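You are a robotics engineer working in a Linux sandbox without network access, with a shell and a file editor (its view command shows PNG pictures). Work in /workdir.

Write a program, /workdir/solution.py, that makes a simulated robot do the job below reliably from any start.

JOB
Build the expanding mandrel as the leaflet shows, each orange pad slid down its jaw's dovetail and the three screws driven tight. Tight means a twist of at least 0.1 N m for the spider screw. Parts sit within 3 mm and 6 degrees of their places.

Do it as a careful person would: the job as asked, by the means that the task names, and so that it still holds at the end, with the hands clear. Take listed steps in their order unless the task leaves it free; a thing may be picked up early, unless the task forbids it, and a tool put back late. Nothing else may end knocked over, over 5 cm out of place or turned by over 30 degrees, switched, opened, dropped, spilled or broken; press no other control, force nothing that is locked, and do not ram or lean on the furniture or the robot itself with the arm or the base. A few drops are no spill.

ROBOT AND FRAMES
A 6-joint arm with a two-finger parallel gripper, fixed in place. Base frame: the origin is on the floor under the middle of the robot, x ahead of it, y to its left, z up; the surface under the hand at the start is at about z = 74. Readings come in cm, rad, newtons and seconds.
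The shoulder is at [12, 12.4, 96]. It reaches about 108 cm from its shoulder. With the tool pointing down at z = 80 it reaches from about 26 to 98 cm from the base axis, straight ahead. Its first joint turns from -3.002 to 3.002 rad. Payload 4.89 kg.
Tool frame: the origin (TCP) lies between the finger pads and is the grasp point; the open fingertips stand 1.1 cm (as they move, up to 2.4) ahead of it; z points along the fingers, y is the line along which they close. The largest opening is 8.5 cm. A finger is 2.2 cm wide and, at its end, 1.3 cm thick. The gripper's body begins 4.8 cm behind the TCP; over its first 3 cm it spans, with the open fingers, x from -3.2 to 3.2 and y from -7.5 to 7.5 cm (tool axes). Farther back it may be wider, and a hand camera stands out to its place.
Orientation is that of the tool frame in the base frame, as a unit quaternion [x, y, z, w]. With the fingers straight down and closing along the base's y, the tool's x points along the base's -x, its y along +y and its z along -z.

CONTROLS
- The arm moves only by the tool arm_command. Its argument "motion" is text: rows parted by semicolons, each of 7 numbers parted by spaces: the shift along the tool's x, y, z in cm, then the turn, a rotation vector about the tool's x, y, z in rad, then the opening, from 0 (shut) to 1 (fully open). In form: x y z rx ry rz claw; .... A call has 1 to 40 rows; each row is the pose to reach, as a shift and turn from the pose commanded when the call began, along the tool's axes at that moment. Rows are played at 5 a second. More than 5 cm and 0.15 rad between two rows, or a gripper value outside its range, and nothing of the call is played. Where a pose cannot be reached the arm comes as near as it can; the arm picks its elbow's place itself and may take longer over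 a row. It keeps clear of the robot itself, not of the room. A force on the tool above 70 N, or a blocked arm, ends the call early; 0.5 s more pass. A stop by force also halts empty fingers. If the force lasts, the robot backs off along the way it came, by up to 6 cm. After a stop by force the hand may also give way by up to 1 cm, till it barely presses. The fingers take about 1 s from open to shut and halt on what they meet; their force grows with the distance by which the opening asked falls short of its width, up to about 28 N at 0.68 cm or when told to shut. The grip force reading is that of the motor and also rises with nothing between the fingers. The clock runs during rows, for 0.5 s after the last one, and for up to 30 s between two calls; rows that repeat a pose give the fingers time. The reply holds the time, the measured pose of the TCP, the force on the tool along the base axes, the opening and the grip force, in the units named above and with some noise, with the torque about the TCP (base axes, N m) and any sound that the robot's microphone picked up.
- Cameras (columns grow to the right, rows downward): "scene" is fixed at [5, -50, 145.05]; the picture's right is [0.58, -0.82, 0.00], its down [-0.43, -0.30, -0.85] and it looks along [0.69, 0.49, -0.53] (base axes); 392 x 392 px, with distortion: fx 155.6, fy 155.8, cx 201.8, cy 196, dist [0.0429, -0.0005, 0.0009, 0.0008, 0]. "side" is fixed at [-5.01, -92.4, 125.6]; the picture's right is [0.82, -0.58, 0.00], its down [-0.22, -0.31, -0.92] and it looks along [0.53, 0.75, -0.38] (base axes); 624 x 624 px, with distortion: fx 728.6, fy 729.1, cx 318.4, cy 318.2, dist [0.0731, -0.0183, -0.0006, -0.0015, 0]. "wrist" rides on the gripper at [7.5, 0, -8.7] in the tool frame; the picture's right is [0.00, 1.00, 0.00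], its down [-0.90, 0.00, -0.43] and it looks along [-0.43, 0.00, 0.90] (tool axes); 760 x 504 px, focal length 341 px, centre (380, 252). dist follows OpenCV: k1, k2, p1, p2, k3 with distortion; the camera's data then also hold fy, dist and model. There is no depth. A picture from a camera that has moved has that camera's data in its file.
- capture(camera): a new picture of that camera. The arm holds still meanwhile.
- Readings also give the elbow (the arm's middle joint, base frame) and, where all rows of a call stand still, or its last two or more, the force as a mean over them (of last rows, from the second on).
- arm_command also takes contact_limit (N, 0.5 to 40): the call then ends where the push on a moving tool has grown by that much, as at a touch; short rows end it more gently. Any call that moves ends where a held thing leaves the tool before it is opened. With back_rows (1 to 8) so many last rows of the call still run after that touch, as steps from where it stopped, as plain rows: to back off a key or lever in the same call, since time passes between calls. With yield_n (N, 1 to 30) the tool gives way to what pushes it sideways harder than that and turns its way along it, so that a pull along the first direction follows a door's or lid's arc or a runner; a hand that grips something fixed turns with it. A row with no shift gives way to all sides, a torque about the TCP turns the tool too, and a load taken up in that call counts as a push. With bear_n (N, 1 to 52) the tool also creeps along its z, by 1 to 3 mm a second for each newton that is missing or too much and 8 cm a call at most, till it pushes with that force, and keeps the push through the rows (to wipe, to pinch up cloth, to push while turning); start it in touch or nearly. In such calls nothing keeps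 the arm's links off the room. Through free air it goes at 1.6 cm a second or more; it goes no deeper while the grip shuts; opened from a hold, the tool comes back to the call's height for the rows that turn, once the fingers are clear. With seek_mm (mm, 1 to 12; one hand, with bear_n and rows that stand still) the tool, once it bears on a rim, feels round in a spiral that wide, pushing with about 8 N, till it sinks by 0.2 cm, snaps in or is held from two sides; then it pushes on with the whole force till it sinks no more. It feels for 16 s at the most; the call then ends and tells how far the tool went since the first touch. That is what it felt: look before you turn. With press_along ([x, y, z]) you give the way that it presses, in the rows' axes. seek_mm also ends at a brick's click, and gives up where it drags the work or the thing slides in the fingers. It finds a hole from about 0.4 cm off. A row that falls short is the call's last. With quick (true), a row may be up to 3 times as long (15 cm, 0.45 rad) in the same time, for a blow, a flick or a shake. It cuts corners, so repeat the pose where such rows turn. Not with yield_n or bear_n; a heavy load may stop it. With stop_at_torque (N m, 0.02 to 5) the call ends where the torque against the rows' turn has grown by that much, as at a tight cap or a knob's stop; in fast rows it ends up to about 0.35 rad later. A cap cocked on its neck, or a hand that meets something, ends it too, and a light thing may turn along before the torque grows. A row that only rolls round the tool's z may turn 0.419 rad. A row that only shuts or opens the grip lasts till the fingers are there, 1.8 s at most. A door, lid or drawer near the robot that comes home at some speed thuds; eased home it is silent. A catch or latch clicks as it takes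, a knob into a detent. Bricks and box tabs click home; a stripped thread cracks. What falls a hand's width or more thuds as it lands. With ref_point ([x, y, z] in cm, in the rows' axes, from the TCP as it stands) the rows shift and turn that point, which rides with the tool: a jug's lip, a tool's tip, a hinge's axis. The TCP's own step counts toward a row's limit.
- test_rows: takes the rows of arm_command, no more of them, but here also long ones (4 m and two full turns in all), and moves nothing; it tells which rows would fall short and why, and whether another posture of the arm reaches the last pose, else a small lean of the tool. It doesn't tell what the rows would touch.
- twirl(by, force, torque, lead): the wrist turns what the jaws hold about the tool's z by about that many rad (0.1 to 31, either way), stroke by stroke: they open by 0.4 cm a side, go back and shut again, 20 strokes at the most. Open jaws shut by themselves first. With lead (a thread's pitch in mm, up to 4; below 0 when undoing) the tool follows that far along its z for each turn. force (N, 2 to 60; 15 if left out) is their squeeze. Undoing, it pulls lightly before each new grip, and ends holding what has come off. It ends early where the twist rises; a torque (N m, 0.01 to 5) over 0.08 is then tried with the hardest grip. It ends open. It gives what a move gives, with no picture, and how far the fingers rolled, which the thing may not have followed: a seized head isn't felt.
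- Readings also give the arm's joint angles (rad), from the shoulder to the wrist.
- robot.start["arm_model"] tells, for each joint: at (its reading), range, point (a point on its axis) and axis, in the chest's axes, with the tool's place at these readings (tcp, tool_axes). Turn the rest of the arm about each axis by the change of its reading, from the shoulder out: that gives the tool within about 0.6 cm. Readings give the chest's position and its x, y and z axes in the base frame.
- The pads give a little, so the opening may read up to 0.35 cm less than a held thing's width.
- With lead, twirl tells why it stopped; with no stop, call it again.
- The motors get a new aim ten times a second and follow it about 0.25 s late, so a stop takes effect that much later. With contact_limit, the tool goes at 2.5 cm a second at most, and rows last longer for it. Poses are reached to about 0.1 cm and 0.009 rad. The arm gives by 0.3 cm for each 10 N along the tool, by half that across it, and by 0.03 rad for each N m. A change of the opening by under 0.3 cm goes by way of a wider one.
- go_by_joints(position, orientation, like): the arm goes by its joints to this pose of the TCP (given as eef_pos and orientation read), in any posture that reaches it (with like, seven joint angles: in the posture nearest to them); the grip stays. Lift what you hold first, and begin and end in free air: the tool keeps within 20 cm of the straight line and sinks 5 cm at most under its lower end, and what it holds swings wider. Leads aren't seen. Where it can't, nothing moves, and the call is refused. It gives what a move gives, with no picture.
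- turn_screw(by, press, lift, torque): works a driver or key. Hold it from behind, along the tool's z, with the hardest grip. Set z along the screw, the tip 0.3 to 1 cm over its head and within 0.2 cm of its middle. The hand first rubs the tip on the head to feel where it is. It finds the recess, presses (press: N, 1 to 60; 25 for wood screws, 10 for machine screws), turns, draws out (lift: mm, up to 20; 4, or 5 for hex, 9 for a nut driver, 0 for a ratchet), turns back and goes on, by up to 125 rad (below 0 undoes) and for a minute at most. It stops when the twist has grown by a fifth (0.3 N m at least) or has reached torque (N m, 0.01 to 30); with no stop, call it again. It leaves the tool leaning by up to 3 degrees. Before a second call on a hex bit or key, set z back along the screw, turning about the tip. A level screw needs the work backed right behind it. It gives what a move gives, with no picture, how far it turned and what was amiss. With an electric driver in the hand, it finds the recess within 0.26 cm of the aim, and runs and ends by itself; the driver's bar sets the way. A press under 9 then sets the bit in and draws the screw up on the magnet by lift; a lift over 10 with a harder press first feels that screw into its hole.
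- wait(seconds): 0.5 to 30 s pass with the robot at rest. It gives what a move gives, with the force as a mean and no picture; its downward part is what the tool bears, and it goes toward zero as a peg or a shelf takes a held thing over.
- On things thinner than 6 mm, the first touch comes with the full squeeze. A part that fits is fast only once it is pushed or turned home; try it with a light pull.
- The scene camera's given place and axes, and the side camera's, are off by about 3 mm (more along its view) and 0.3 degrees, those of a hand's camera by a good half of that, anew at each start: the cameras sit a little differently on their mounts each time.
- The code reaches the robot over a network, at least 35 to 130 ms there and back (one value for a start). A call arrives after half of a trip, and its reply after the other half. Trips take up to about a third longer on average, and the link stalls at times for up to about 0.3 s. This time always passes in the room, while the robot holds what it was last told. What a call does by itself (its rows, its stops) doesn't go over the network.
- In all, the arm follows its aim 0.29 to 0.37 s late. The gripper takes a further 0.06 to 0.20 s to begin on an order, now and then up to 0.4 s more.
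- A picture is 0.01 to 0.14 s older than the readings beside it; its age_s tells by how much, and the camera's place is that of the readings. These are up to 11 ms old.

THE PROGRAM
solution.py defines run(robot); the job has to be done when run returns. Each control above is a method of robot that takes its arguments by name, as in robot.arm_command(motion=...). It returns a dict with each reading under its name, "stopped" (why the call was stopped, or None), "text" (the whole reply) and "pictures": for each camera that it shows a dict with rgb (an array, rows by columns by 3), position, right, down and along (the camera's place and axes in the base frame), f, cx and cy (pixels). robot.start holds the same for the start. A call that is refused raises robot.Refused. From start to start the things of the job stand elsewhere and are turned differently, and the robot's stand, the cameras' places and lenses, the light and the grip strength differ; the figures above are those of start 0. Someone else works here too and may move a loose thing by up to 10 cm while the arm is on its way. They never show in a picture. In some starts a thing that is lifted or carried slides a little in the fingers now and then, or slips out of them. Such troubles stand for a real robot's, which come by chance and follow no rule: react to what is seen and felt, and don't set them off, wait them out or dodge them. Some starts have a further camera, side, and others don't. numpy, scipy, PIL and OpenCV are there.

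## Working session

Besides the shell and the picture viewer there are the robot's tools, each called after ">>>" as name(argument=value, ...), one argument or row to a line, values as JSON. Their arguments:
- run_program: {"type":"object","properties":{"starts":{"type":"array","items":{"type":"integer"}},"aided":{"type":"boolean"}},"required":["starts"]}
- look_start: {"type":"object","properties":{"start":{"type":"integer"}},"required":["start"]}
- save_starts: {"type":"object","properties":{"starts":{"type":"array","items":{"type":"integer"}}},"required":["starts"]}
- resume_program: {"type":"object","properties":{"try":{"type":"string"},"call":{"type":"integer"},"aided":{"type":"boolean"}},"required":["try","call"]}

Start 0 reads:
t: 0.0
eef_pos: [44.17, -3.66, 103.59]
orientation: [0.0, 1.0, -0.001, 0.001]
contact_force: [-0.1, 0.2, -0.5]
ft_torque: [0.0, 0.01, 0.0]
finger_gap: 8.54
gripper_force: 0.1
joint angles: [-0.45, -0.291, 0.0, 2.093, 1.801, 1.573, -0.452]
elbow: [-4.64, 6.13, 136.91]
chest position: [-0.01, 0.0, 96.01]
chest axes: [[1.0, -0.0002, 0.0], [0.0002, 1.0, 0.0], [0.0, 0.0, 1.0]]
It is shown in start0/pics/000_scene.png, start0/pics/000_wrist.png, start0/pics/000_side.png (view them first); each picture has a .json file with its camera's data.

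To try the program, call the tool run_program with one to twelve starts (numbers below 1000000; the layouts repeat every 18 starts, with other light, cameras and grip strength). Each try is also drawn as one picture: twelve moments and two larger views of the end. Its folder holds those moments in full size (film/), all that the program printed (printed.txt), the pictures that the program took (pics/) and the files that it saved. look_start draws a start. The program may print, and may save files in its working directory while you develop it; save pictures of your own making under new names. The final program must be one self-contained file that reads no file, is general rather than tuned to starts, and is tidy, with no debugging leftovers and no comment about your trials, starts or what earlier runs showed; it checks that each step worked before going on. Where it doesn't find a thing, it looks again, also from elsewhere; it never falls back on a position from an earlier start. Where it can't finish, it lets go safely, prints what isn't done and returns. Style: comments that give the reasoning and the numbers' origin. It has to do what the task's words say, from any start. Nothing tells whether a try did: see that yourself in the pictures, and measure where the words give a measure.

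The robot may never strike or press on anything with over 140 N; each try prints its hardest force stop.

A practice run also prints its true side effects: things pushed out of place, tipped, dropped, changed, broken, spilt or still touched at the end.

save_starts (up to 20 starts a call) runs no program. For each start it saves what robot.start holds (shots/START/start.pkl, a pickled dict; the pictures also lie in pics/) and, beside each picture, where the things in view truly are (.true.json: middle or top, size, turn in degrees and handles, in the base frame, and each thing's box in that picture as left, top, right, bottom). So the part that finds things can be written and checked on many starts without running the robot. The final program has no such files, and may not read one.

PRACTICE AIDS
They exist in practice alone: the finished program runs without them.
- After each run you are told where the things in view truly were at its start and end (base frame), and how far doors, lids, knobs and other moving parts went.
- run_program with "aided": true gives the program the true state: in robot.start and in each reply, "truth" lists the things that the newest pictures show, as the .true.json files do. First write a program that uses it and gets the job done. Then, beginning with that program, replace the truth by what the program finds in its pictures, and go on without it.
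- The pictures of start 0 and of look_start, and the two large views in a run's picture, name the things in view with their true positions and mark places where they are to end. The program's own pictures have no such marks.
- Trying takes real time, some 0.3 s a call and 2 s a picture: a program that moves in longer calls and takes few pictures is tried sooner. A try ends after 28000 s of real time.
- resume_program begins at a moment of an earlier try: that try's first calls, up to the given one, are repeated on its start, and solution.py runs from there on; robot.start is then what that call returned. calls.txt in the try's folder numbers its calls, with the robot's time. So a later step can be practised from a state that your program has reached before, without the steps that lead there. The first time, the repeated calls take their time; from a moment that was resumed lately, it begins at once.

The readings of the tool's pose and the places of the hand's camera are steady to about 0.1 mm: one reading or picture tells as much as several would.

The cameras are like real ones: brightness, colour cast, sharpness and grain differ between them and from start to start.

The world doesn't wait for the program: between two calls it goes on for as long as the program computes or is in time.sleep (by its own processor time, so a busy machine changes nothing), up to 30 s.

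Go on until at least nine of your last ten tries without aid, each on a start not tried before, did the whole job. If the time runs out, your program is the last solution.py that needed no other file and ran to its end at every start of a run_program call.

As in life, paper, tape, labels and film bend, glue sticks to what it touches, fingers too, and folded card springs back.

```bash
cd /workdir; ls -laR . | head -50; cat start0/pics/*.json; nproc; free -g; python3 -c "import numpy, scipy, cv2, PIL; print(numpy.__version__, scipy.__version__, cv2.__version__, PIL.__version__)"
```

```text
.:
total 16
drwxr-xr-x  4 agent agent 4096 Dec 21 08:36 .
drwxr-xr-x 22 root  root  4096 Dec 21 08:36 ..
drwxr-xr-x  2 agent agent 4096 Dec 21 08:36 pics
drwxr-xr-x  3 agent agent 4096 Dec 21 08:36 start0

./pics:
total 8
drwxr-xr-x 2 agent agent 4096 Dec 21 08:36 .
drwxr-xr-x 4 agent agent 4096 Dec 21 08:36 ..

./start0:
total 12
drwxr-xr-x 3 agent agent 4096 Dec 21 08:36 .
drwxr-xr-x 4 agent agent 4096 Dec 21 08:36 ..
drwxr-xr-x 2 agent agent 4096 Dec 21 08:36 pics

./start0/pics:
total 1248
drwxr-xr-x 2 agent agent   4096 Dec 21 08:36 .
drwxr-xr-x 3 agent agent   4096 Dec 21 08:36 ..
-rw-r--r-- 1 agent agent    272 Jan  1  1970 000_scene.json
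-rw-r--r-- 1 agent agent 225259 Jan  1  1970 000_scene.png
-rw-r--r-- 1 agent agent    274 Jan  1  1970 000_side.json
-rw-r--r-- 1 agent agent 531226 Jan  1  1970 000_side.png
-rw-r--r-- 1 agent agent    195 Jan  1  1970 000_wrist.json
-rw-r--r-- 1 agent agent 497440 Jan  1  1970 000_wrist.png
{"position": [5.0, -50.0, 145.05], "right": [0.5765, -0.8171, 0.0], "down": [-0.4319, -0.3047, -0.8489], "along": [0.6936, 0.4893, -0.5286], "f": 155.6, "cx": 201.8, "cy": 196.0, "fy": 155.8, "dist": [0.0429, -0.0005, 0.0009, 0.0008, 0], "model": "radial", "age_s": 0.128}{"position": [-5.01, -92.4, 125.6], "right": [0.8161, -0.5778, 0.0], "down": [-0.2205, -0.3115, -0.9243], "along": [0.5341, 0.7544, -0.3816], "f": 728.6, "cx": 318.4, "cy": 318.2, "fy": 729.1, "dist": [0.0731, -0.0183, -0.0006, -0.0015, 0], "model": "radial", "age_s": 0.12}{"position": [36.62, -3.71, 112.32], "right": [-0.0016, 1.0, -0.0016], "down": [0.9026, 0.0021, 0.4305], "along": [0.4305, -0.0007, -0.9026], "f": 340.7, "cx": 380.0, "cy": 252.0, "age_s": 0.114}2
               total        used        free      shared  buff/cache   available
Mem:               3           0           3           0           0           3
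Swap:              0           0           0
2.3.5 1.16.1 4.12.0 12.3.0
```

View /workdir/start0/pics/000_scene.png

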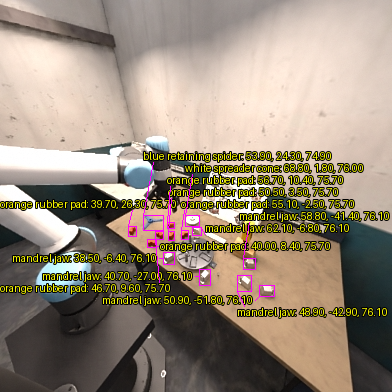

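View /workdir/start0/pics/000_wrist.png

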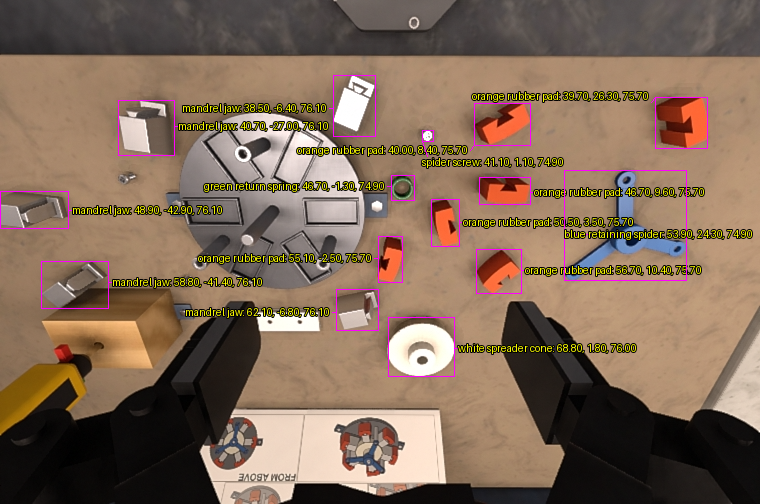

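View /workdir/start0/pics/000_side.png

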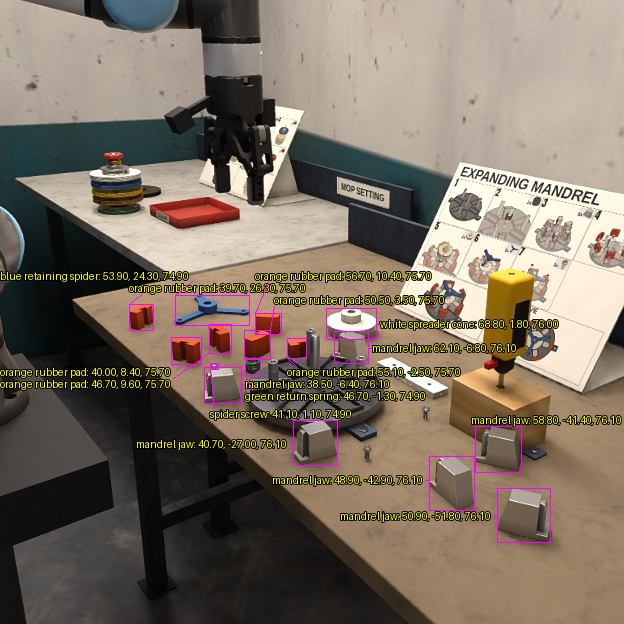

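>>> save_starts(
  starts=[0,1,2,3,4,5,6,7,8,9,10,11,12,13,14,15,16,17],
)

```text
shots/0: start.pkl, pics/000_scene.true.json, pics/000_wrist.true.json, pics/000_side.true.json
shots/1: start.pkl, pics/000_scene.true.json, pics/000_wrist.true.json, pics/000_side.true.json
shots/2: start.pkl, pics/000_scene.true.json, pics/000_wrist.true.json, pics/000_side.true.json
shots/3: start.pkl, pics/000_scene.true.json, pics/000_wrist.true.json, pics/000_side.true.json
shots/4: start.pkl, pics/000_scene.true.json, pics/000_wrist.true.json, pics/000_side.true.json
shots/5: start.pkl, pics/000_scene.true.json, pics/000_wrist.true.json, pics/000_side.true.json
shots/6: start.pkl, pics/000_scene.true.json, pics/000_wrist.true.json, pics/000_side.true.json
shots/7: start.pkl, pics/000_scene.true.json, pics/000_wrist.true.json, pics/000_side.true.json
shots/8: start.pkl, pics/000_scene.true.json, pics/000_wrist.true.json, pics/000_side.true.json
shots/9: start.pkl, pics/000_scene.true.json, pics/000_wrist.true.json, pics/000_side.true.json
shots/10: start.pkl, pics/000_scene.true.json, pics/000_wrist.true.json, pics/000_side.true.json
shots/11: start.pkl, pics/000_scene.true.json, pics/000_wrist.true.json, pics/000_side.true.json
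shots/12: start.pkl, pics/000_scene.true.json, pics/000_wrist.true.json, pics/000_side.true.json
shots/13: start.pkl, pics/000_scene.true.json, pics/000_wrist.true.json, pics/000_side.true.json
shots/14: start.pkl, pics/000_scene.true.json, pics/000_wrist.true.json, pics/000_side.true.json
shots/15: start.pkl, pics/000_scene.true.json, pics/000_wrist.true.json, pics/000_side.true.json
shots/16: start.pkl, pics/000_scene.true.json, pics/000_wrist.true.json, pics/000_side.true.json
shots/17: start.pkl, pics/000_scene.true.json, pics/000_wrist.true.json, pics/000_side.true.json
```

```bash
cd /workdir; ls shots/0 shots/0/pics; cat shots/0/pics/000_wrist.true.json; echo; cat shots/0/pics/000_side.true.json; echo; python3 -c "
import pickle
s=pickle.load(open('shots/0/start.pkl','rb'))
for k,v in s.items():
    if k=='pictures':
        for c,p in v.items(): print(c,{kk:(vv if kk!='rgb' else vv.shape) for kk,vv in p.items()})
    else: print(k,':',v)
"
```

```text
shots/0:
pics
start.pkl

shots/0/pics:
000_scene.json
000_scene.png
000_scene.true.json
000_side.json
000_side.png
000_side.true.json
000_wrist.json
000_wrist.png
000_wrist.true.json
{"time_s": 0.0, "things": [{"name": "mandrel jaw", "centre": [62.1, -6.8, 76.1], "size": [5.2, 2.4, 4.2], "yaw": 103.0, "tilt": 0, "foot_top_z": [74.0, 78.2], "box": [336, 289, 378, 330]}, {"name": "orange rubber pad", "centre": [40.0, 8.4, 75.7], "size": [2.0, 4.2, 3.4], "yaw": 31.0, "tilt": 0, "foot_top_z": [74.0, 77.4], "box": [474, 103, 530, 145]}, {"name": "mandrel jaw", "centre": [40.7, -27.0, 76.1], "size": [5.2, 2.4, 4.2], "yaw": 172.0, "tilt": 0, "foot_top_z": [74.0, 78.2], "box": [118, 100, 174, 155]}, {"name": "orange rubber pad", "centre": [55.1, -2.5, 75.7], "size": [2.0, 4.2, 3.4], "yaw": 75.0, "tilt": 0, "foot_top_z": [74.0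, 77.4], "box": [378, 236, 402, 282]}, {"name": "mandrel jaw", "centre": [50.9, -51.8, 76.1], "size": [5.2, 2.4, 4.2], "yaw": -58.0, "tilt": 0, "foot_top_z": [74.0, 78.2]}, {"name": "orange rubber pad", "centre": [39.7, 26.3, 75.7], "size": [2.0, 4.2, 3.4], "yaw": 118.0, "tilt": 0, "foot_top_z": [74.0, 77.4], "box": [655, 97, 707, 148]}, {"name": "mandrel jaw", "centre": [38.5, -6.4, 76.1], "size": [5.2, 2.4, 4.2], "yaw": 158.0, "tilt": 0, "foot_top_z": [74.0, 78.2], "box": [333, 75, 375, 136]}, {"name": "orange rubber pad", "centre": [50.5, 3.5, 75.7], "size": [2.0, 4.2, 3.4], "yaw": -75.0, "tilt": 0, "foot_top_z": [74.0, 77.4], "box": [431, 199, 459, 246]}, {"name": "mandrel jaw", "centre": [58.8, -41.4, 76.1], "size": [5.2, 2.4, 4.2], "yaw": 122.0, "tilt": 0, "foot_top_z": [74.0, 78.2], "box": [41, 261, 108, 308]}, {"name": "orange rubber pad", "centre": [46.7, 9.6, 75.7], "size": [2.0, 4.2, 3.4], "yaw": -1.0, "tilt": 0, "foot_top_z": [74.0, 77.4], "box": [479, 177, 530, 204]}, {"name": "mandrel jaw", "centre": [48.9, -42.9, 76.1], "size": [5.2, 2.4, 4.2], "yaw": 83.0, "tilt": 0, "foot_top_z": [74.0, 78.2], "box": [0, 191, 68, 228]}, {"name": "orange rubber pad", "centre": [56.7, 10.4, 75.7], "size": [2.0, 4.2, 3.4], "yaw": -132.0, "tilt": 0, "foot_top_z": [74.0, 77.4], "box": [476, 249, 521, 293]}, {"name": "green return spring", "centre": [46.7, -1.3, 74.9], "size": [2.5, 2.4, 1.8], "yaw": 112.0, "tilt": 0, "foot_top_z": [74.0, 75.8], "box": [391, 175, 414, 200]}, {"name": "white spreader cone", "centre": [68.8, 1.8, 76.0], "size": [9.0, 8.9, 4.0], "yaw": 140.0, "tilt": 0, "foot_top_z": [74.0, 78.0], "box": [388, 317, 454, 376]}, {"name": "blue retaining spider", "centre": [53.9, 24.3, 74.9], "size": [14.0, 12.4, 1.8], "yaw": 46.0, "tilt": 0, "foot_top_z": [74.0, 75.8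], "box": [564, 170, 686, 280]}, {"name": "spider screw", "centre": [41.1, 1.1, 74.9], "size": [1.1, 1.1, 1.8], "yaw": -79.0, "tilt": 0, "foot_top_z": [74.0, 75.8], "box": [422, 130, 433, 141]}]}
{"time_s": 0.0, "things": [{"name": "mandrel jaw", "centre": [62.1, -6.8, 76.1], "size": [5.2, 2.4, 4.2], "yaw": 103.0, "tilt": 0, "foot_top_z": [74.0, 78.2], "box": [334, 331, 368, 363]}, {"name": "orange rubber pad", "centre": [40.0, 8.4, 75.7], "size": [2.0, 4.2, 3.4], "yaw": 31.0, "tilt": 0, "foot_top_z": [74.0, 77.4], "box": [171, 337, 201, 364]}, {"name": "mandrel jaw", "centre": [40.7, -27.0, 76.1], "size": [5.2, 2.4, 4.2], "yaw": 172.0, "tilt": 0, "foot_top_z": [74.0, 78.2], "box": [293, 420, 337, 465]}, {"name": "orange rubber pad", "centre": [55.1, -2.5, 75.7], "size": [2.0, 4.2, 3.4], "yaw": 75.0, "tilt": 0, "foot_top_z": [74.0, 77.4], "box": [287, 338, 306, 358]}, {"name": "mandrel jaw", "centre": [50.9, -51.8, 76.1], "size": [5.2, 2.4, 4.2], "yaw": -58.0, "tilt": 0, "foot_top_z": [74.0, 78.2], "box": [497, 488, 550, 542]}, {"name": "orange rubber pad", "centre": [39.7, 26.3, 75.7], "size": [2.0, 4.2, 3.4], "yaw": 118.0, "tilt": 0, "foot_top_z": [74.0, 77.4], "box": [129, 304, 153, 330]}, {"name": "mandrel jaw", "centre": [38.5, -6.4, 76.1], "size": [5.2, 2.4, 4.2], "yaw": 158.0, "tilt": 0, "foot_top_z": [74.0, 78.2], "box": [204, 367, 241, 403]}, {"name": "orange rubber pad", "centre": [50.5, 3.5, 75.7], "size": [2.0, 4.2, 3.4], "yaw": -75.0, "tilt": 0, "foot_top_z": [74.0, 77.4], "box": [244, 330, 270, 359]}, {"name": "mandrel jaw", "centre": [58.8, -41.4, 76.1], "size": [5.2, 2.4, 4.2], "yaw": 122.0, "tilt": 0, "foot_top_z": [74.0, 78.2], "box": [475, 426, 521, 472]}, {"name": "orange rubber pad", "centre": [46.7, 9.6, 75.7], "size": [2.0, 4.2, 3.4], "yaw": -1.0,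 "tilt": 0, "foot_top_z": [74.0, 77.4], "box": [209, 324, 231, 353]}, {"name": "mandrel jaw", "centre": [48.9, -42.9, 76.1], "size": [5.2, 2.4, 4.2], "yaw": 83.0, "tilt": 0, "foot_top_z": [74.0, 78.2], "box": [429, 456, 474, 510]}, {"name": "orange rubber pad", "centre": [56.7, 10.4, 75.7], "size": [2.0, 4.2, 3.4], "yaw": -132.0, "tilt": 0, "foot_top_z": [74.0, 77.4], "box": [255, 313, 281, 334]}, {"name": "green return spring", "centre": [46.7, -1.3, 74.9], "size": [2.5, 2.4, 1.8], "yaw": 112.0, "tilt": 0, "foot_top_z": [74.0, 75.8], "box": [245, 358, 260, 374]}, {"name": "white spreader cone", "centre": [68.8, 1.8, 76.0], "size": [9.0, 8.9, 4.0], "yaw": 140.0, "tilt": 0, "foot_top_z": [74.0, 78.0], "box": [326, 308, 376, 339]}, {"name": "blue retaining spider", "centre": [53.9, 24.3, 74.9], "size": [14.0, 12.4, 1.8], "yaw": 46.0, "tilt": 0, "foot_top_z": [74.0, 75.8], "box": [175, 295, 249, 325]}, {"name": "spider screw", "centre": [41.1, 1.1, 74.9], "size": [1.1, 1.1, 1.8], "yaw": -79.0, "tilt": 0, "foot_top_z": [74.0, 75.8], "box": [210, 363, 218, 369]}]}
stopped : None
text : t: 0.0
eef_pos: [44.17, -3.66, 103.59]
orientation: [0.0, 1.0, -0.001, 0.001]
contact_force: [-0.1, 0.2, -0.5]
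ft_torque: [0.0, 0.01, 0.0]
finger_gap: 8.54
gripper_force: 0.1
joint angles: [-0.45, -0.291, 0.0, 2.093, 1.801, 1.573, -0.452]
elbow: [-4.64, 6.13, 136.91]
chest position: [-0.01, 0.0, 96.01]
chest axes: [[1.0, -0.0002, 0.0], [0.0002, 1.0, 0.0], [0.0, 0.0, 1.0]]
t : 0.0
eef_pos : [44.17, -3.66, 103.59]
orientation : [0.0, 1.0, -0.001, 0.001]
contact_force : [-0.1, 0.2, -0.5]
ft_torque : [0.0, 0.01, 0.0]
finger_gap : 8.54
gripper_force : 0.1
joint angles : [-0.45, -0.291, 0.0, 2.093, 1.801, 1.573, -0.452]
elbow : [-4.64, 6.13, 136.91]
chest position : [-0.01, 0.0, 96.01]
chest axes : [[1.0, -0.0002, 0.0], [0.0002, 1.0, 0.0], [0.0, 0.0, 1.0]]
scene {'position': array([  5.  , -50.  , 145.05]), 'right': array([ 0.5765, -0.8171,  0.    ]), 'down': array([-0.4319, -0.3047, -0.8489]), 'along': array([ 0.6936,  0.4893, -0.5286]), 'f': 155.6, 'cx': 201.8, 'cy': 196.0, 'fy': 155.8, 'dist': array([ 0.0429, -0.0005,  0.0009,  0.0008,  0.    ]), 'model': 'radial', 'age_s': 0.128, 'rgb': (392, 392, 3)}
wrist {'position': array([ 36.62,  -3.71, 112.32]), 'right': array([-0.0016,  1.    , -0.0016]), 'down': array([0.9026, 0.0021, 0.4305]), 'along': array([ 4.305e-01, -7.000e-04, -9.026e-01]), 'f': 340.7, 'cx': 380.0, 'cy': 252.0, 'age_s': 0.114, 'rgb': (504, 760, 3)}
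side {'position': array([ -5.01, -92.4 , 125.6 ]), 'right': array([ 0.8161, -0.5778,  0.    ]), 'down': array([-0.2205, -0.3115, -0.9243]), 'along': array([ 0.5341,  0.7544, -0.3816]), 'f': 728.6, 'cx': 318.4, 'cy': 318.2, 'fy': 729.1, 'dist': array([ 0.0731, -0.0183, -0.0006, -0.0015,  0.    ]), 'model': 'radial', 'age_s': 0.12, 'rgb': (624, 624, 3)}
arm_model : {'at': [-0.45117, -0.29217, 0.0, 2.09265, 1.80188, 1.57167, -0.45204], 'range': [[-2.96706, 2.96706], [-1.65806, 1.95477], [0.0, 0.0], [0.03491, 2.86234], [-1.15192, 4.76475], [-2.96706, 2.96706], [-3.05433, 3.05433]], 'point': [[6.0, 0.0, 0.0], [12.02, 12.42, 0.0], [12.02, 12.42, 0.0], [-4.71, 5.97, 40.7], [29.64, -10.67, 31.77], [35.17, 0.76, 31.77], [44.18, -3.62, 21.79]], 'axis': [[0.0, 0.0, 1.0], [0.4359, 0.9, 0.0], [0.0, 0.0, 0.0], [0.4359, 0.9, 0.0], [-0.4359, -0.9, 0.0], [-0.9, 0.4359, -0.0014], [0.0009, -0.0014, -1.0]], 'slides': [False, False, False, False, False, False, False], 'tcp': [44.2, -3.64, 7.58], 'tool_axes': [[-1.0, -0.001, -0.0009], [-0.001, 1.0, -0.0014], [0.0009, -0.0014, -1.0]]}
```

View /workdir/shots/0/pics/000_wrist.png

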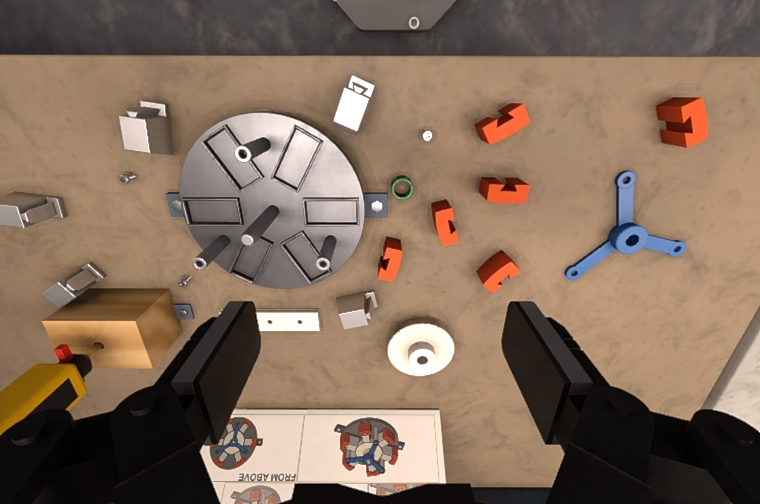

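```bash
cd /workdir; mkdir -p tmp; python3 -c "
from PIL import Image
import pickle
for k in range(3):
    im=Image.new('RGB',(760*2,504*3))
    for i in range(6):
        im.paste(Image.open(f'shots/{k*6+i}/pics/000_wrist.png'),((i%2)*760,(i//2)*504))
    im.save(f'tmp/w{k}.png')
for i in range(18):
    s=pickle.load(open(f'shots/{i}/start.pkl','rb'))
    print(i,s['eef_pos'],s['orientation'],s['joint angles'],s['chest position'],[(c,p['rgb'].shape,p['f']) for c,p in s['pictures'].items()])
"
```

```text
0 [44.17, -3.66, 103.59] [0.0, 1.0, -0.001, 0.001] [-0.45, -0.291, 0.0, 2.093, 1.801, 1.573, -0.452] [-0.01, 0.0, 96.01] [('scene', (392, 392, 3), 155.6), ('wrist', (504, 760, 3), 340.7), ('side', (624, 624, 3), 728.6)]
1 [45.9, -28.55, 109.4] [0.0, 1.0, 0.0, 0.0] [-0.897, -0.04, 0.0, 1.735, 1.695, 1.571, -0.899] [0.0, -0.01, 95.99] [('scene', (392, 392, 3), 123.9), ('wrist', (504, 760, 3), 340.7), ('side', (624, 624, 3), 508.9)]
2 [53.17, -7.58, 106.34] [0.0, 1.0, 0.0, 0.0] [-0.445, -0.059, 0.0, 1.833, 1.773, 1.571, -0.445] [0.0, 0.0, 96.01] [('scene', (392, 392, 3), 136.4), ('wrist', (504, 760, 3), 340.7), ('side', (624, 624, 3), 466.1)]
3 [54.2, 1.16, 110.36] [0.0, 1.0, 0.0, 0.0] [-0.258, -0.065, 0.0, 1.733, 1.67, 1.571, -0.258] [0.01, -0.01, 96.01] [('scene', (392, 392, 3), 123.9), ('wrist', (504, 760, 3), 340.7), ('side', (624, 624, 3), 626.1)]
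4 [43.73, 39.3, 104.09] [0.0, 1.0, 0.0, 0.0] [0.557, 0.115, 0.0, 1.712, 1.826, 1.571, 0.557] [-0.0, -0.01, 95.99] [('scene', (392, 392, 3), 162.5), ('wrist', (504, 760, 3), 340.7), ('side', (624, 624, 3), 630.4)]
5 [32.29, 39.36, 105.68] [-0.001, 1.0, 0.0, 0.0] [0.695, -0.068, 0.0, 1.857, 1.791, 1.571, 0.693] [0.01, 0.02, 95.99] [('scene', (392, 392, 3), 181.9), ('wrist', (504, 760, 3), 340.7), ('side', (624, 624, 3), 527.8)]
6 [50.1, 2.46, 112.75] [0.0, 1.0, 0.0, 0.001] [-0.253, -0.169, 0.0, 1.765, 1.597, 1.571, -0.253] [-0.0, 0.0, 96.0] [('scene', (392, 392, 3), 178.6), ('wrist', (504, 760, 3), 340.7), ('side', (624, 624, 3), 611.2)]
7 [52.82, 18.78, 108.34] [0.0, 1.0, 0.0, 0.0] [0.112, -0.003, 0.0, 1.726, 1.723, 1.571, 0.112] [0.01, 0.0, 96.0] [('scene', (392, 392, 3), 140.9), ('wrist', (504, 760, 3), 340.7), ('side', (624, 624, 3), 833.8)]
8 [40.89, 43.1, 112.38] [0.0, 1.0, 0.0, 0.0] [0.646, 0.11, 0.0, 1.504, 1.613, 1.571, 0.646] [-0.02, -0.01, 96.0] [('scene', (392, 392, 3), 169.6), ('wrist', (504, 760, 3), 340.7), ('side', (624, 624, 3), 711.2)]
9 [53.81, 15.66, 107.24] [-0.001, 1.0, 0.002, 0.0] [0.045, -0.002, 0.0, 1.754, 1.751, 1.567, 0.044] [0.01, 0.01, 96.01] [('scene', (392, 392, 3), 187.8), ('wrist', (504, 760, 3), 340.7), ('side', (624, 624, 3), 638.4)]
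10 [47.84, -5.33, 104.75] [-0.001, 1.0, -0.001, 0.0] [-0.45, -0.195, 0.0, 1.99, 1.796, 1.571, -0.45] [0.01, -0.01, 95.99] [('scene', (392, 392, 3), 159.4), ('wrist', (504, 760, 3), 340.7), ('side', (624, 624, 3), 788.9)]
11 [27.04, 48.27, 111.35] [0.0, 1.0, 0.0, 0.0] [0.902, 0.044, 0.0, 1.602, 1.646, 1.571, 0.902] [-0.0, -0.01, 95.99] [('scene', (392, 392, 3), 178.6), ('wrist', (504, 760, 3), 340.7), ('side', (624, 624, 3), 698.3)]
12 [37.58, 48.69, 111.36] [0.0, 1.0, 0.0, 0.0] [0.763, 0.173, 0.0, 1.456, 1.63, 1.571, 0.763] [0.0, 0.01, 95.98] [('scene', (392, 392, 3), 177.8), ('wrist', (504, 760, 3), 340.7), ('side', (624, 624, 3), 695.1)]
13 [3.53, 46.67, 113.15] [0.0, 1.0, 0.0, 0.0] [1.333, -0.105, 0.0, 1.698, 1.593, 1.571, 1.333] [0.01, -0.01, 96.0] [('scene', (392, 392, 3), 123.9), ('wrist', (504, 760, 3), 340.7), ('side', (624, 624, 3), 564.5)]
14 [56.11, 25.19, 113.2] [0.0, 1.0, 0.0, 0.0] [0.225, 0.124, 0.0, 1.466, 1.592, 1.571, 0.223] [0.0, 0.0, 96.0] [('scene', (392, 392, 3), 123.9), ('wrist', (504, 760, 3), 340.7), ('side', (624, 624, 3), 637.0)]
15 [37.39, 50.75, 105.81] [0.0, 1.0, 0.0, 0.0] [0.791, 0.229, 0.0, 1.531, 1.759, 1.571, 0.791] [-0.01, 0.01, 95.98] [('scene', (392, 392, 3), 189.2), ('wrist', (504, 760, 3), 340.7), ('side', (624, 624, 3), 582.8)]
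16 [42.0, 36.96, 104.96] [0.0, 1.0, 0.0, 0.0] [0.536, 0.04, 0.0, 1.77, 1.81, 1.571, 0.536] [-0.02, 0.0, 95.99] [('scene', (392, 392, 3), 199.9), ('wrist', (504, 760, 3), 340.7), ('side', (624, 624, 3), 581.2)]
17 [40.43, 39.87, 106.51] [0.0, 1.0, 0.0, 0.0] [0.602, 0.059, 0.0, 1.71, 1.768, 1.571, 0.602] [0.0, 0.0, 96.0] [('scene', (392, 392, 3), 188.3), ('wrist', (504, 760, 3), 340.7), ('side', (624, 624, 3), 749.1)]
```

View /workdir/tmp/w0.png

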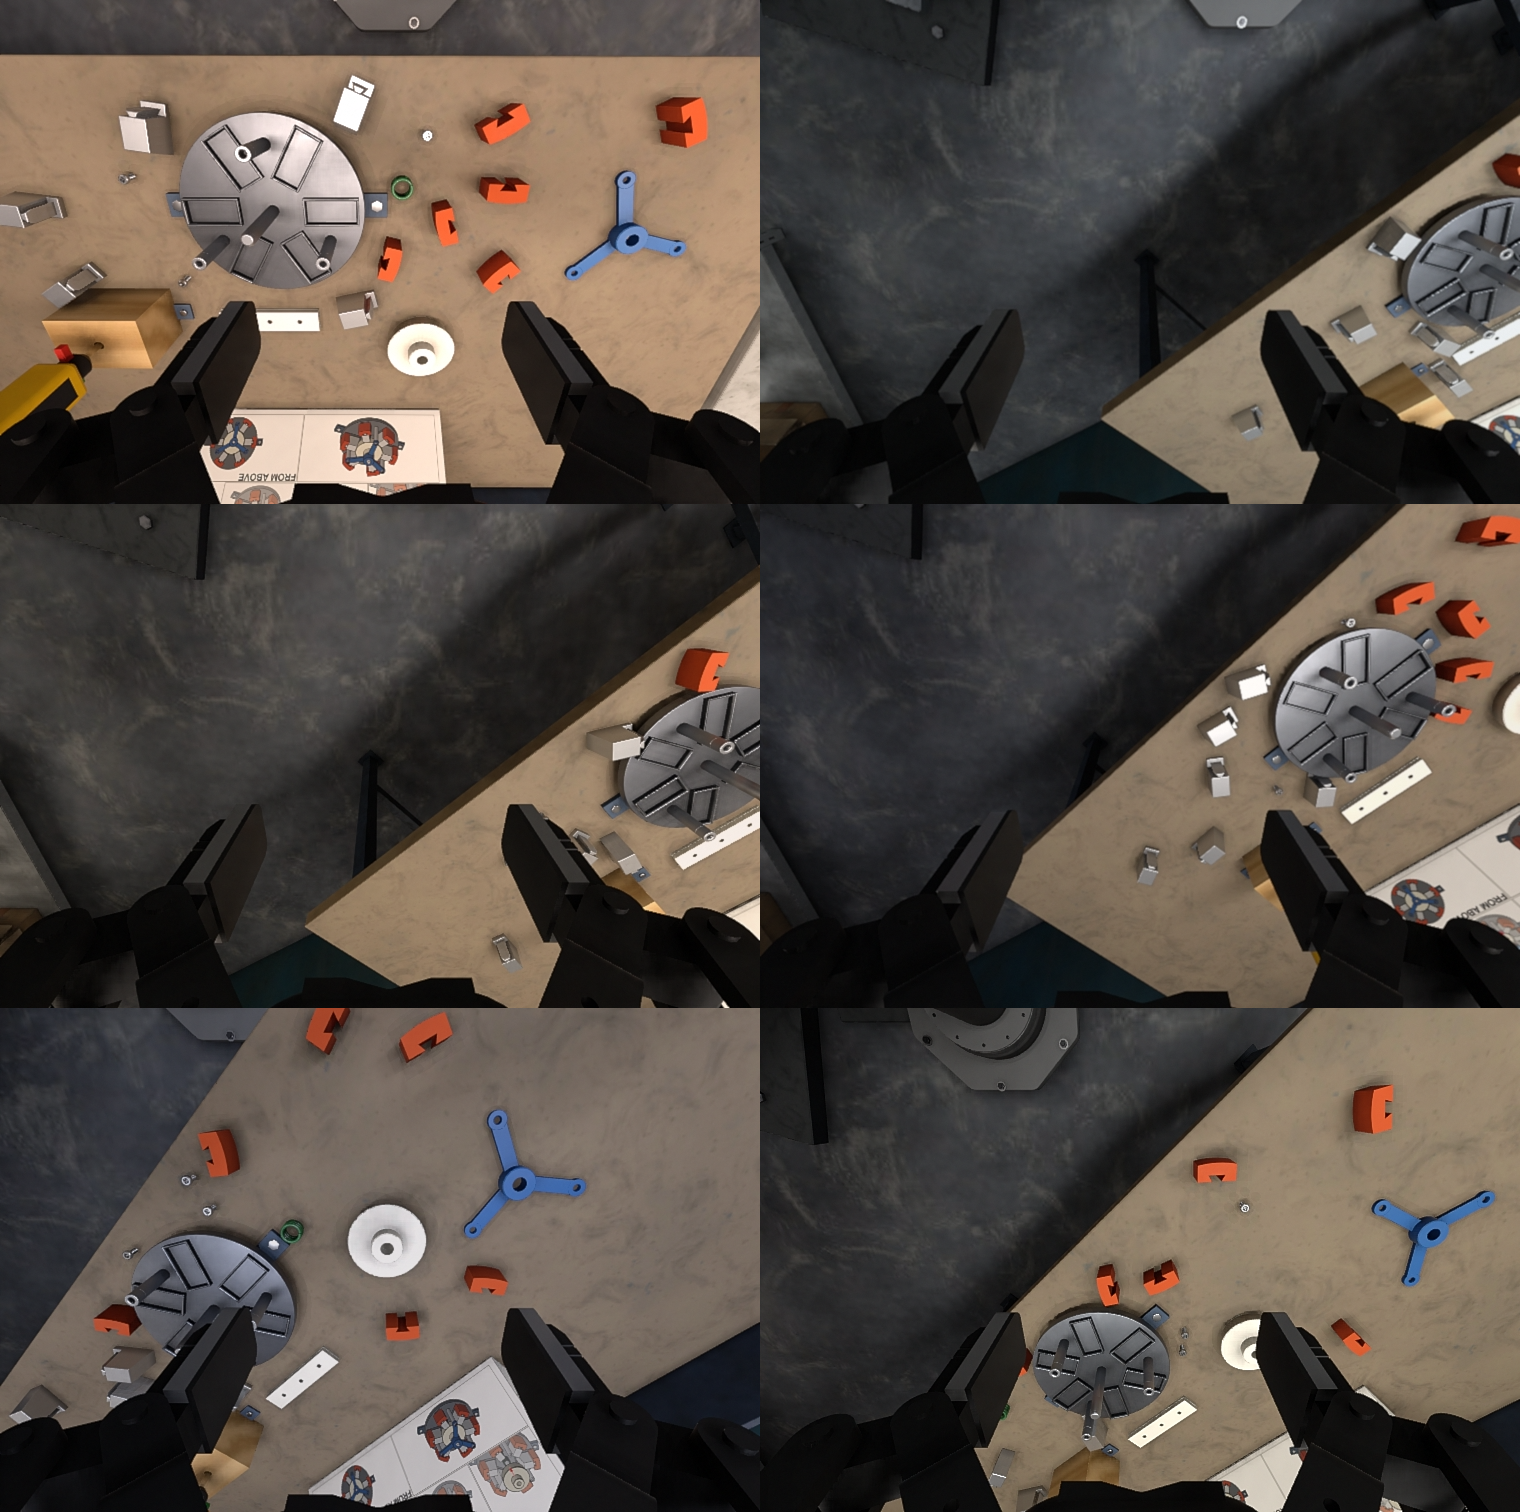

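View /workdir/tmp/w1.png

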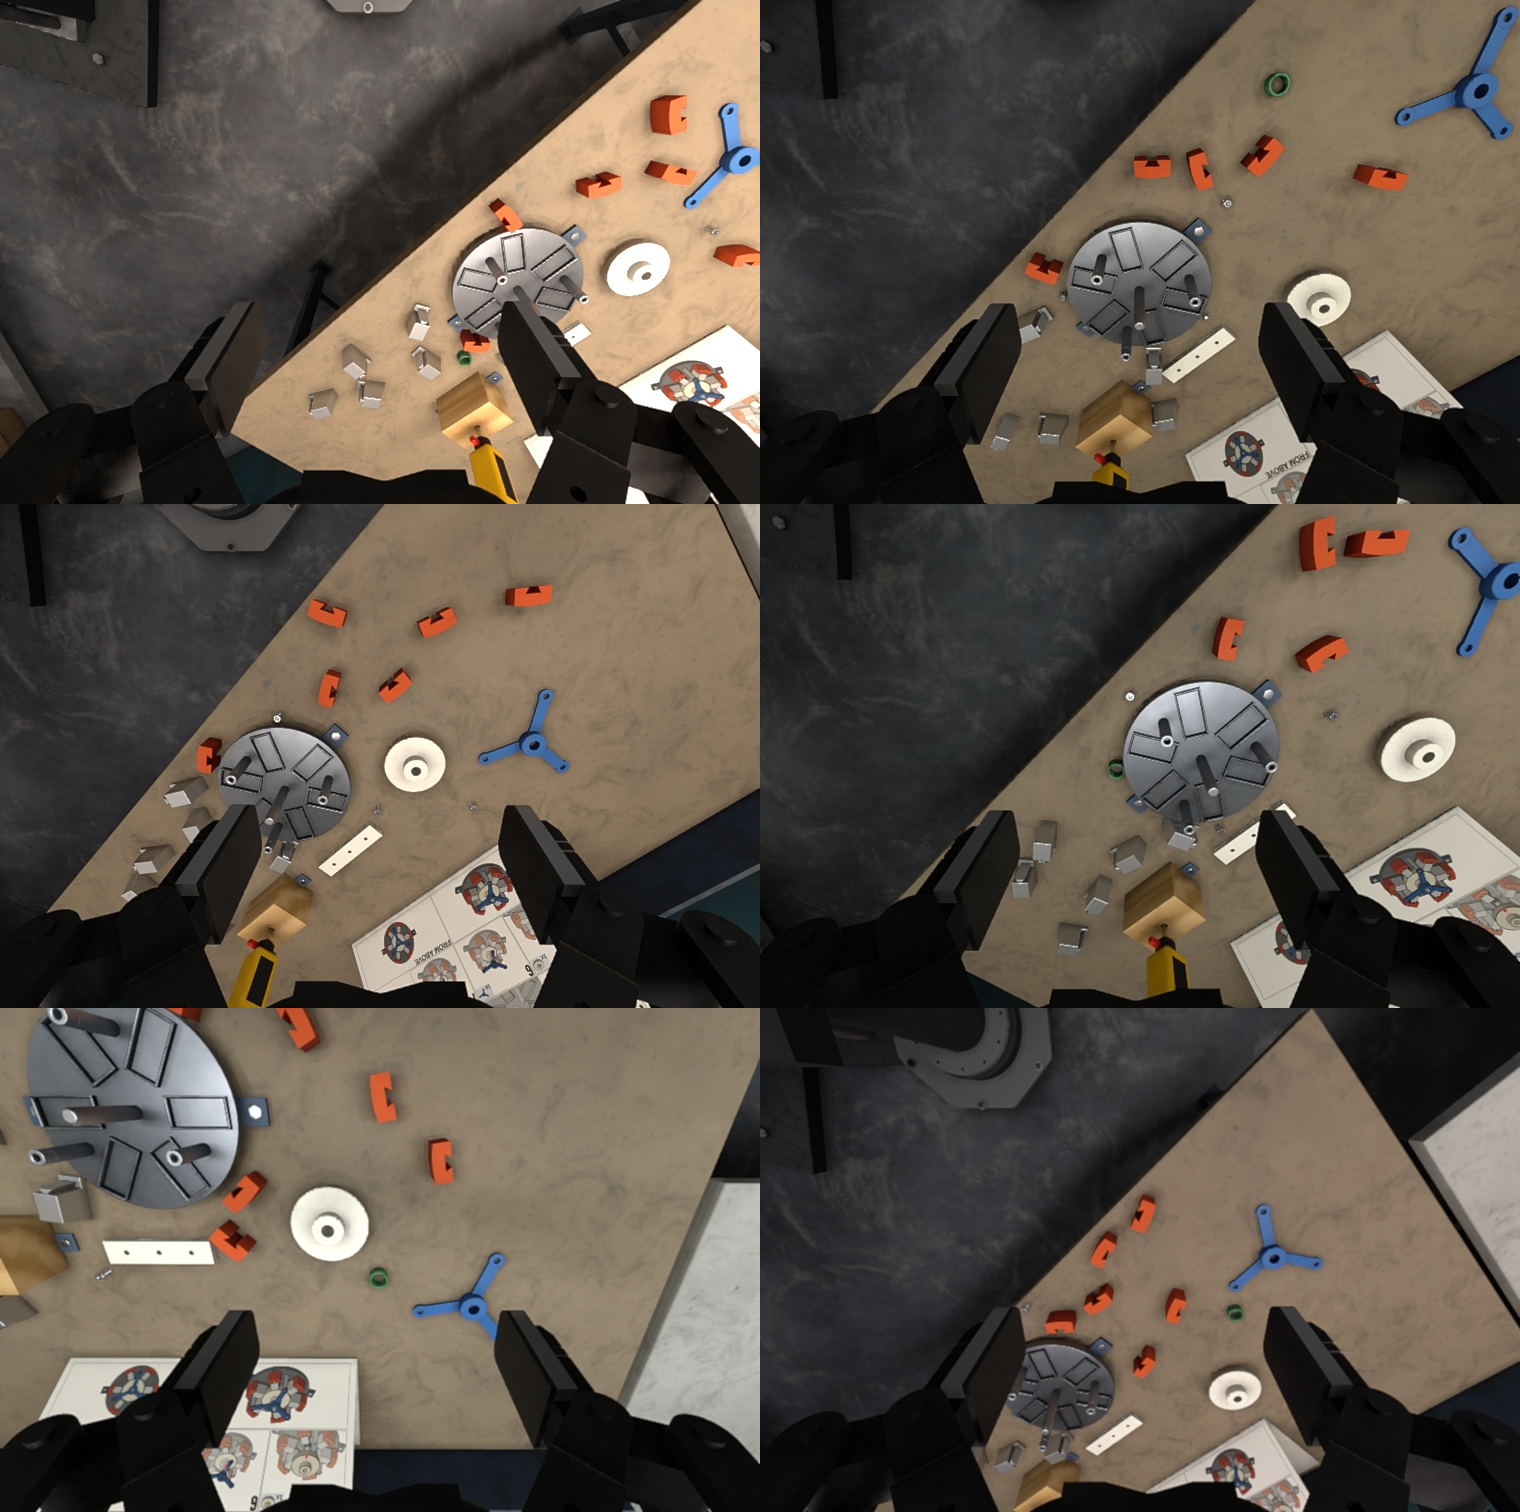

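View /workdir/tmp/w2.png

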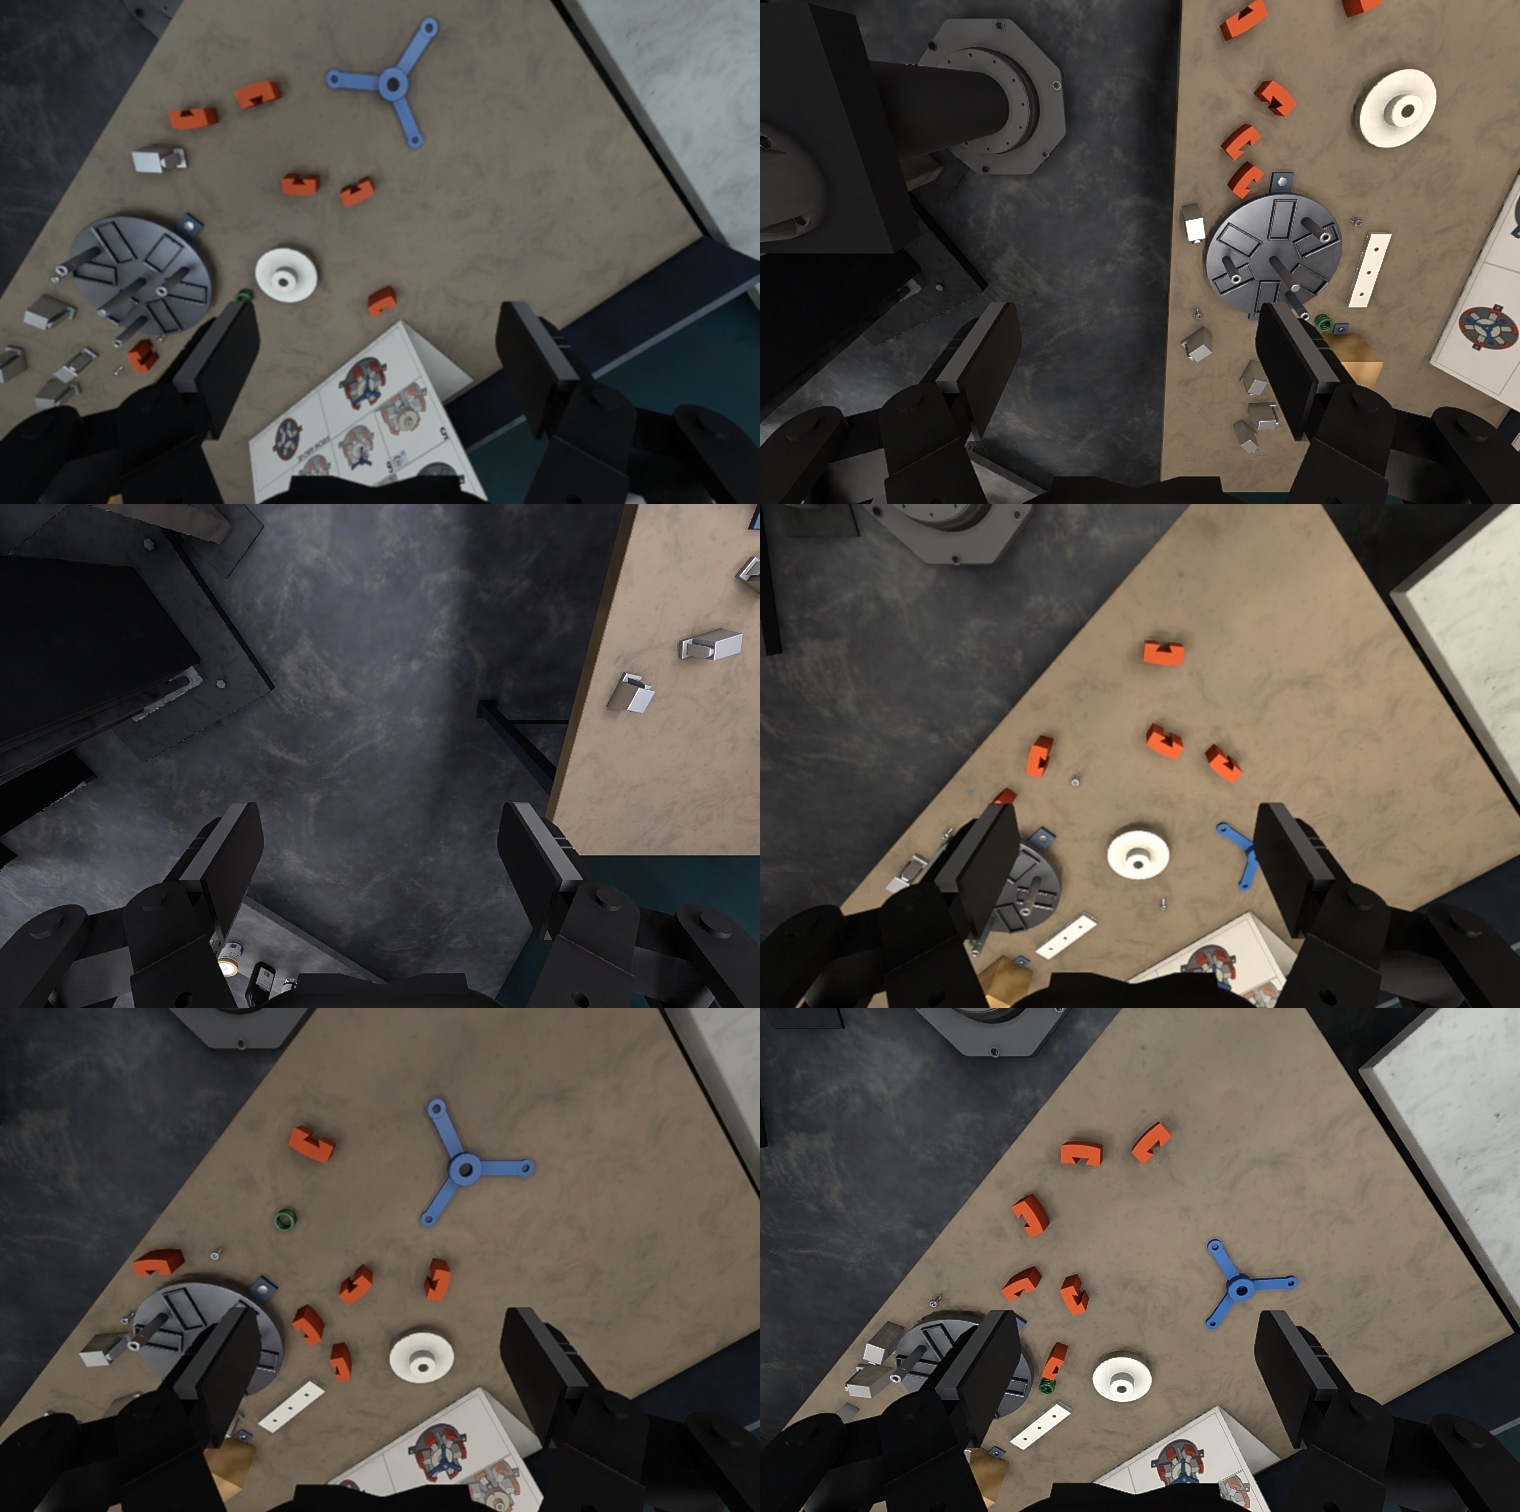

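```bash
cd /workdir; python3 -c "
from PIL import Image
import pickle
im=Image.new('RGB',(392*6,392*3))
for i in range(18):
    im.paste(Image.open(f'shots/{i}/pics/000_scene.png'),((i%6)*392,(i//6)*392))
im.save(f'tmp/sc.png')
im=Image.new('RGB',(416*6,416*3))
for i in range(18):
    im.paste(Image.open(f'shots/{i}/pics/000_side.png').resize((416,416)),((i%6)*416,(i//6)*416))
im.save(f'tmp/sd.png')
Image.open('shots/0/pics/000_side.png').crop((100,140,624,560)).resize((1572,1260),Image.LANCZOS).save('tmp/a.png')
"
```

```text
(no output)
```

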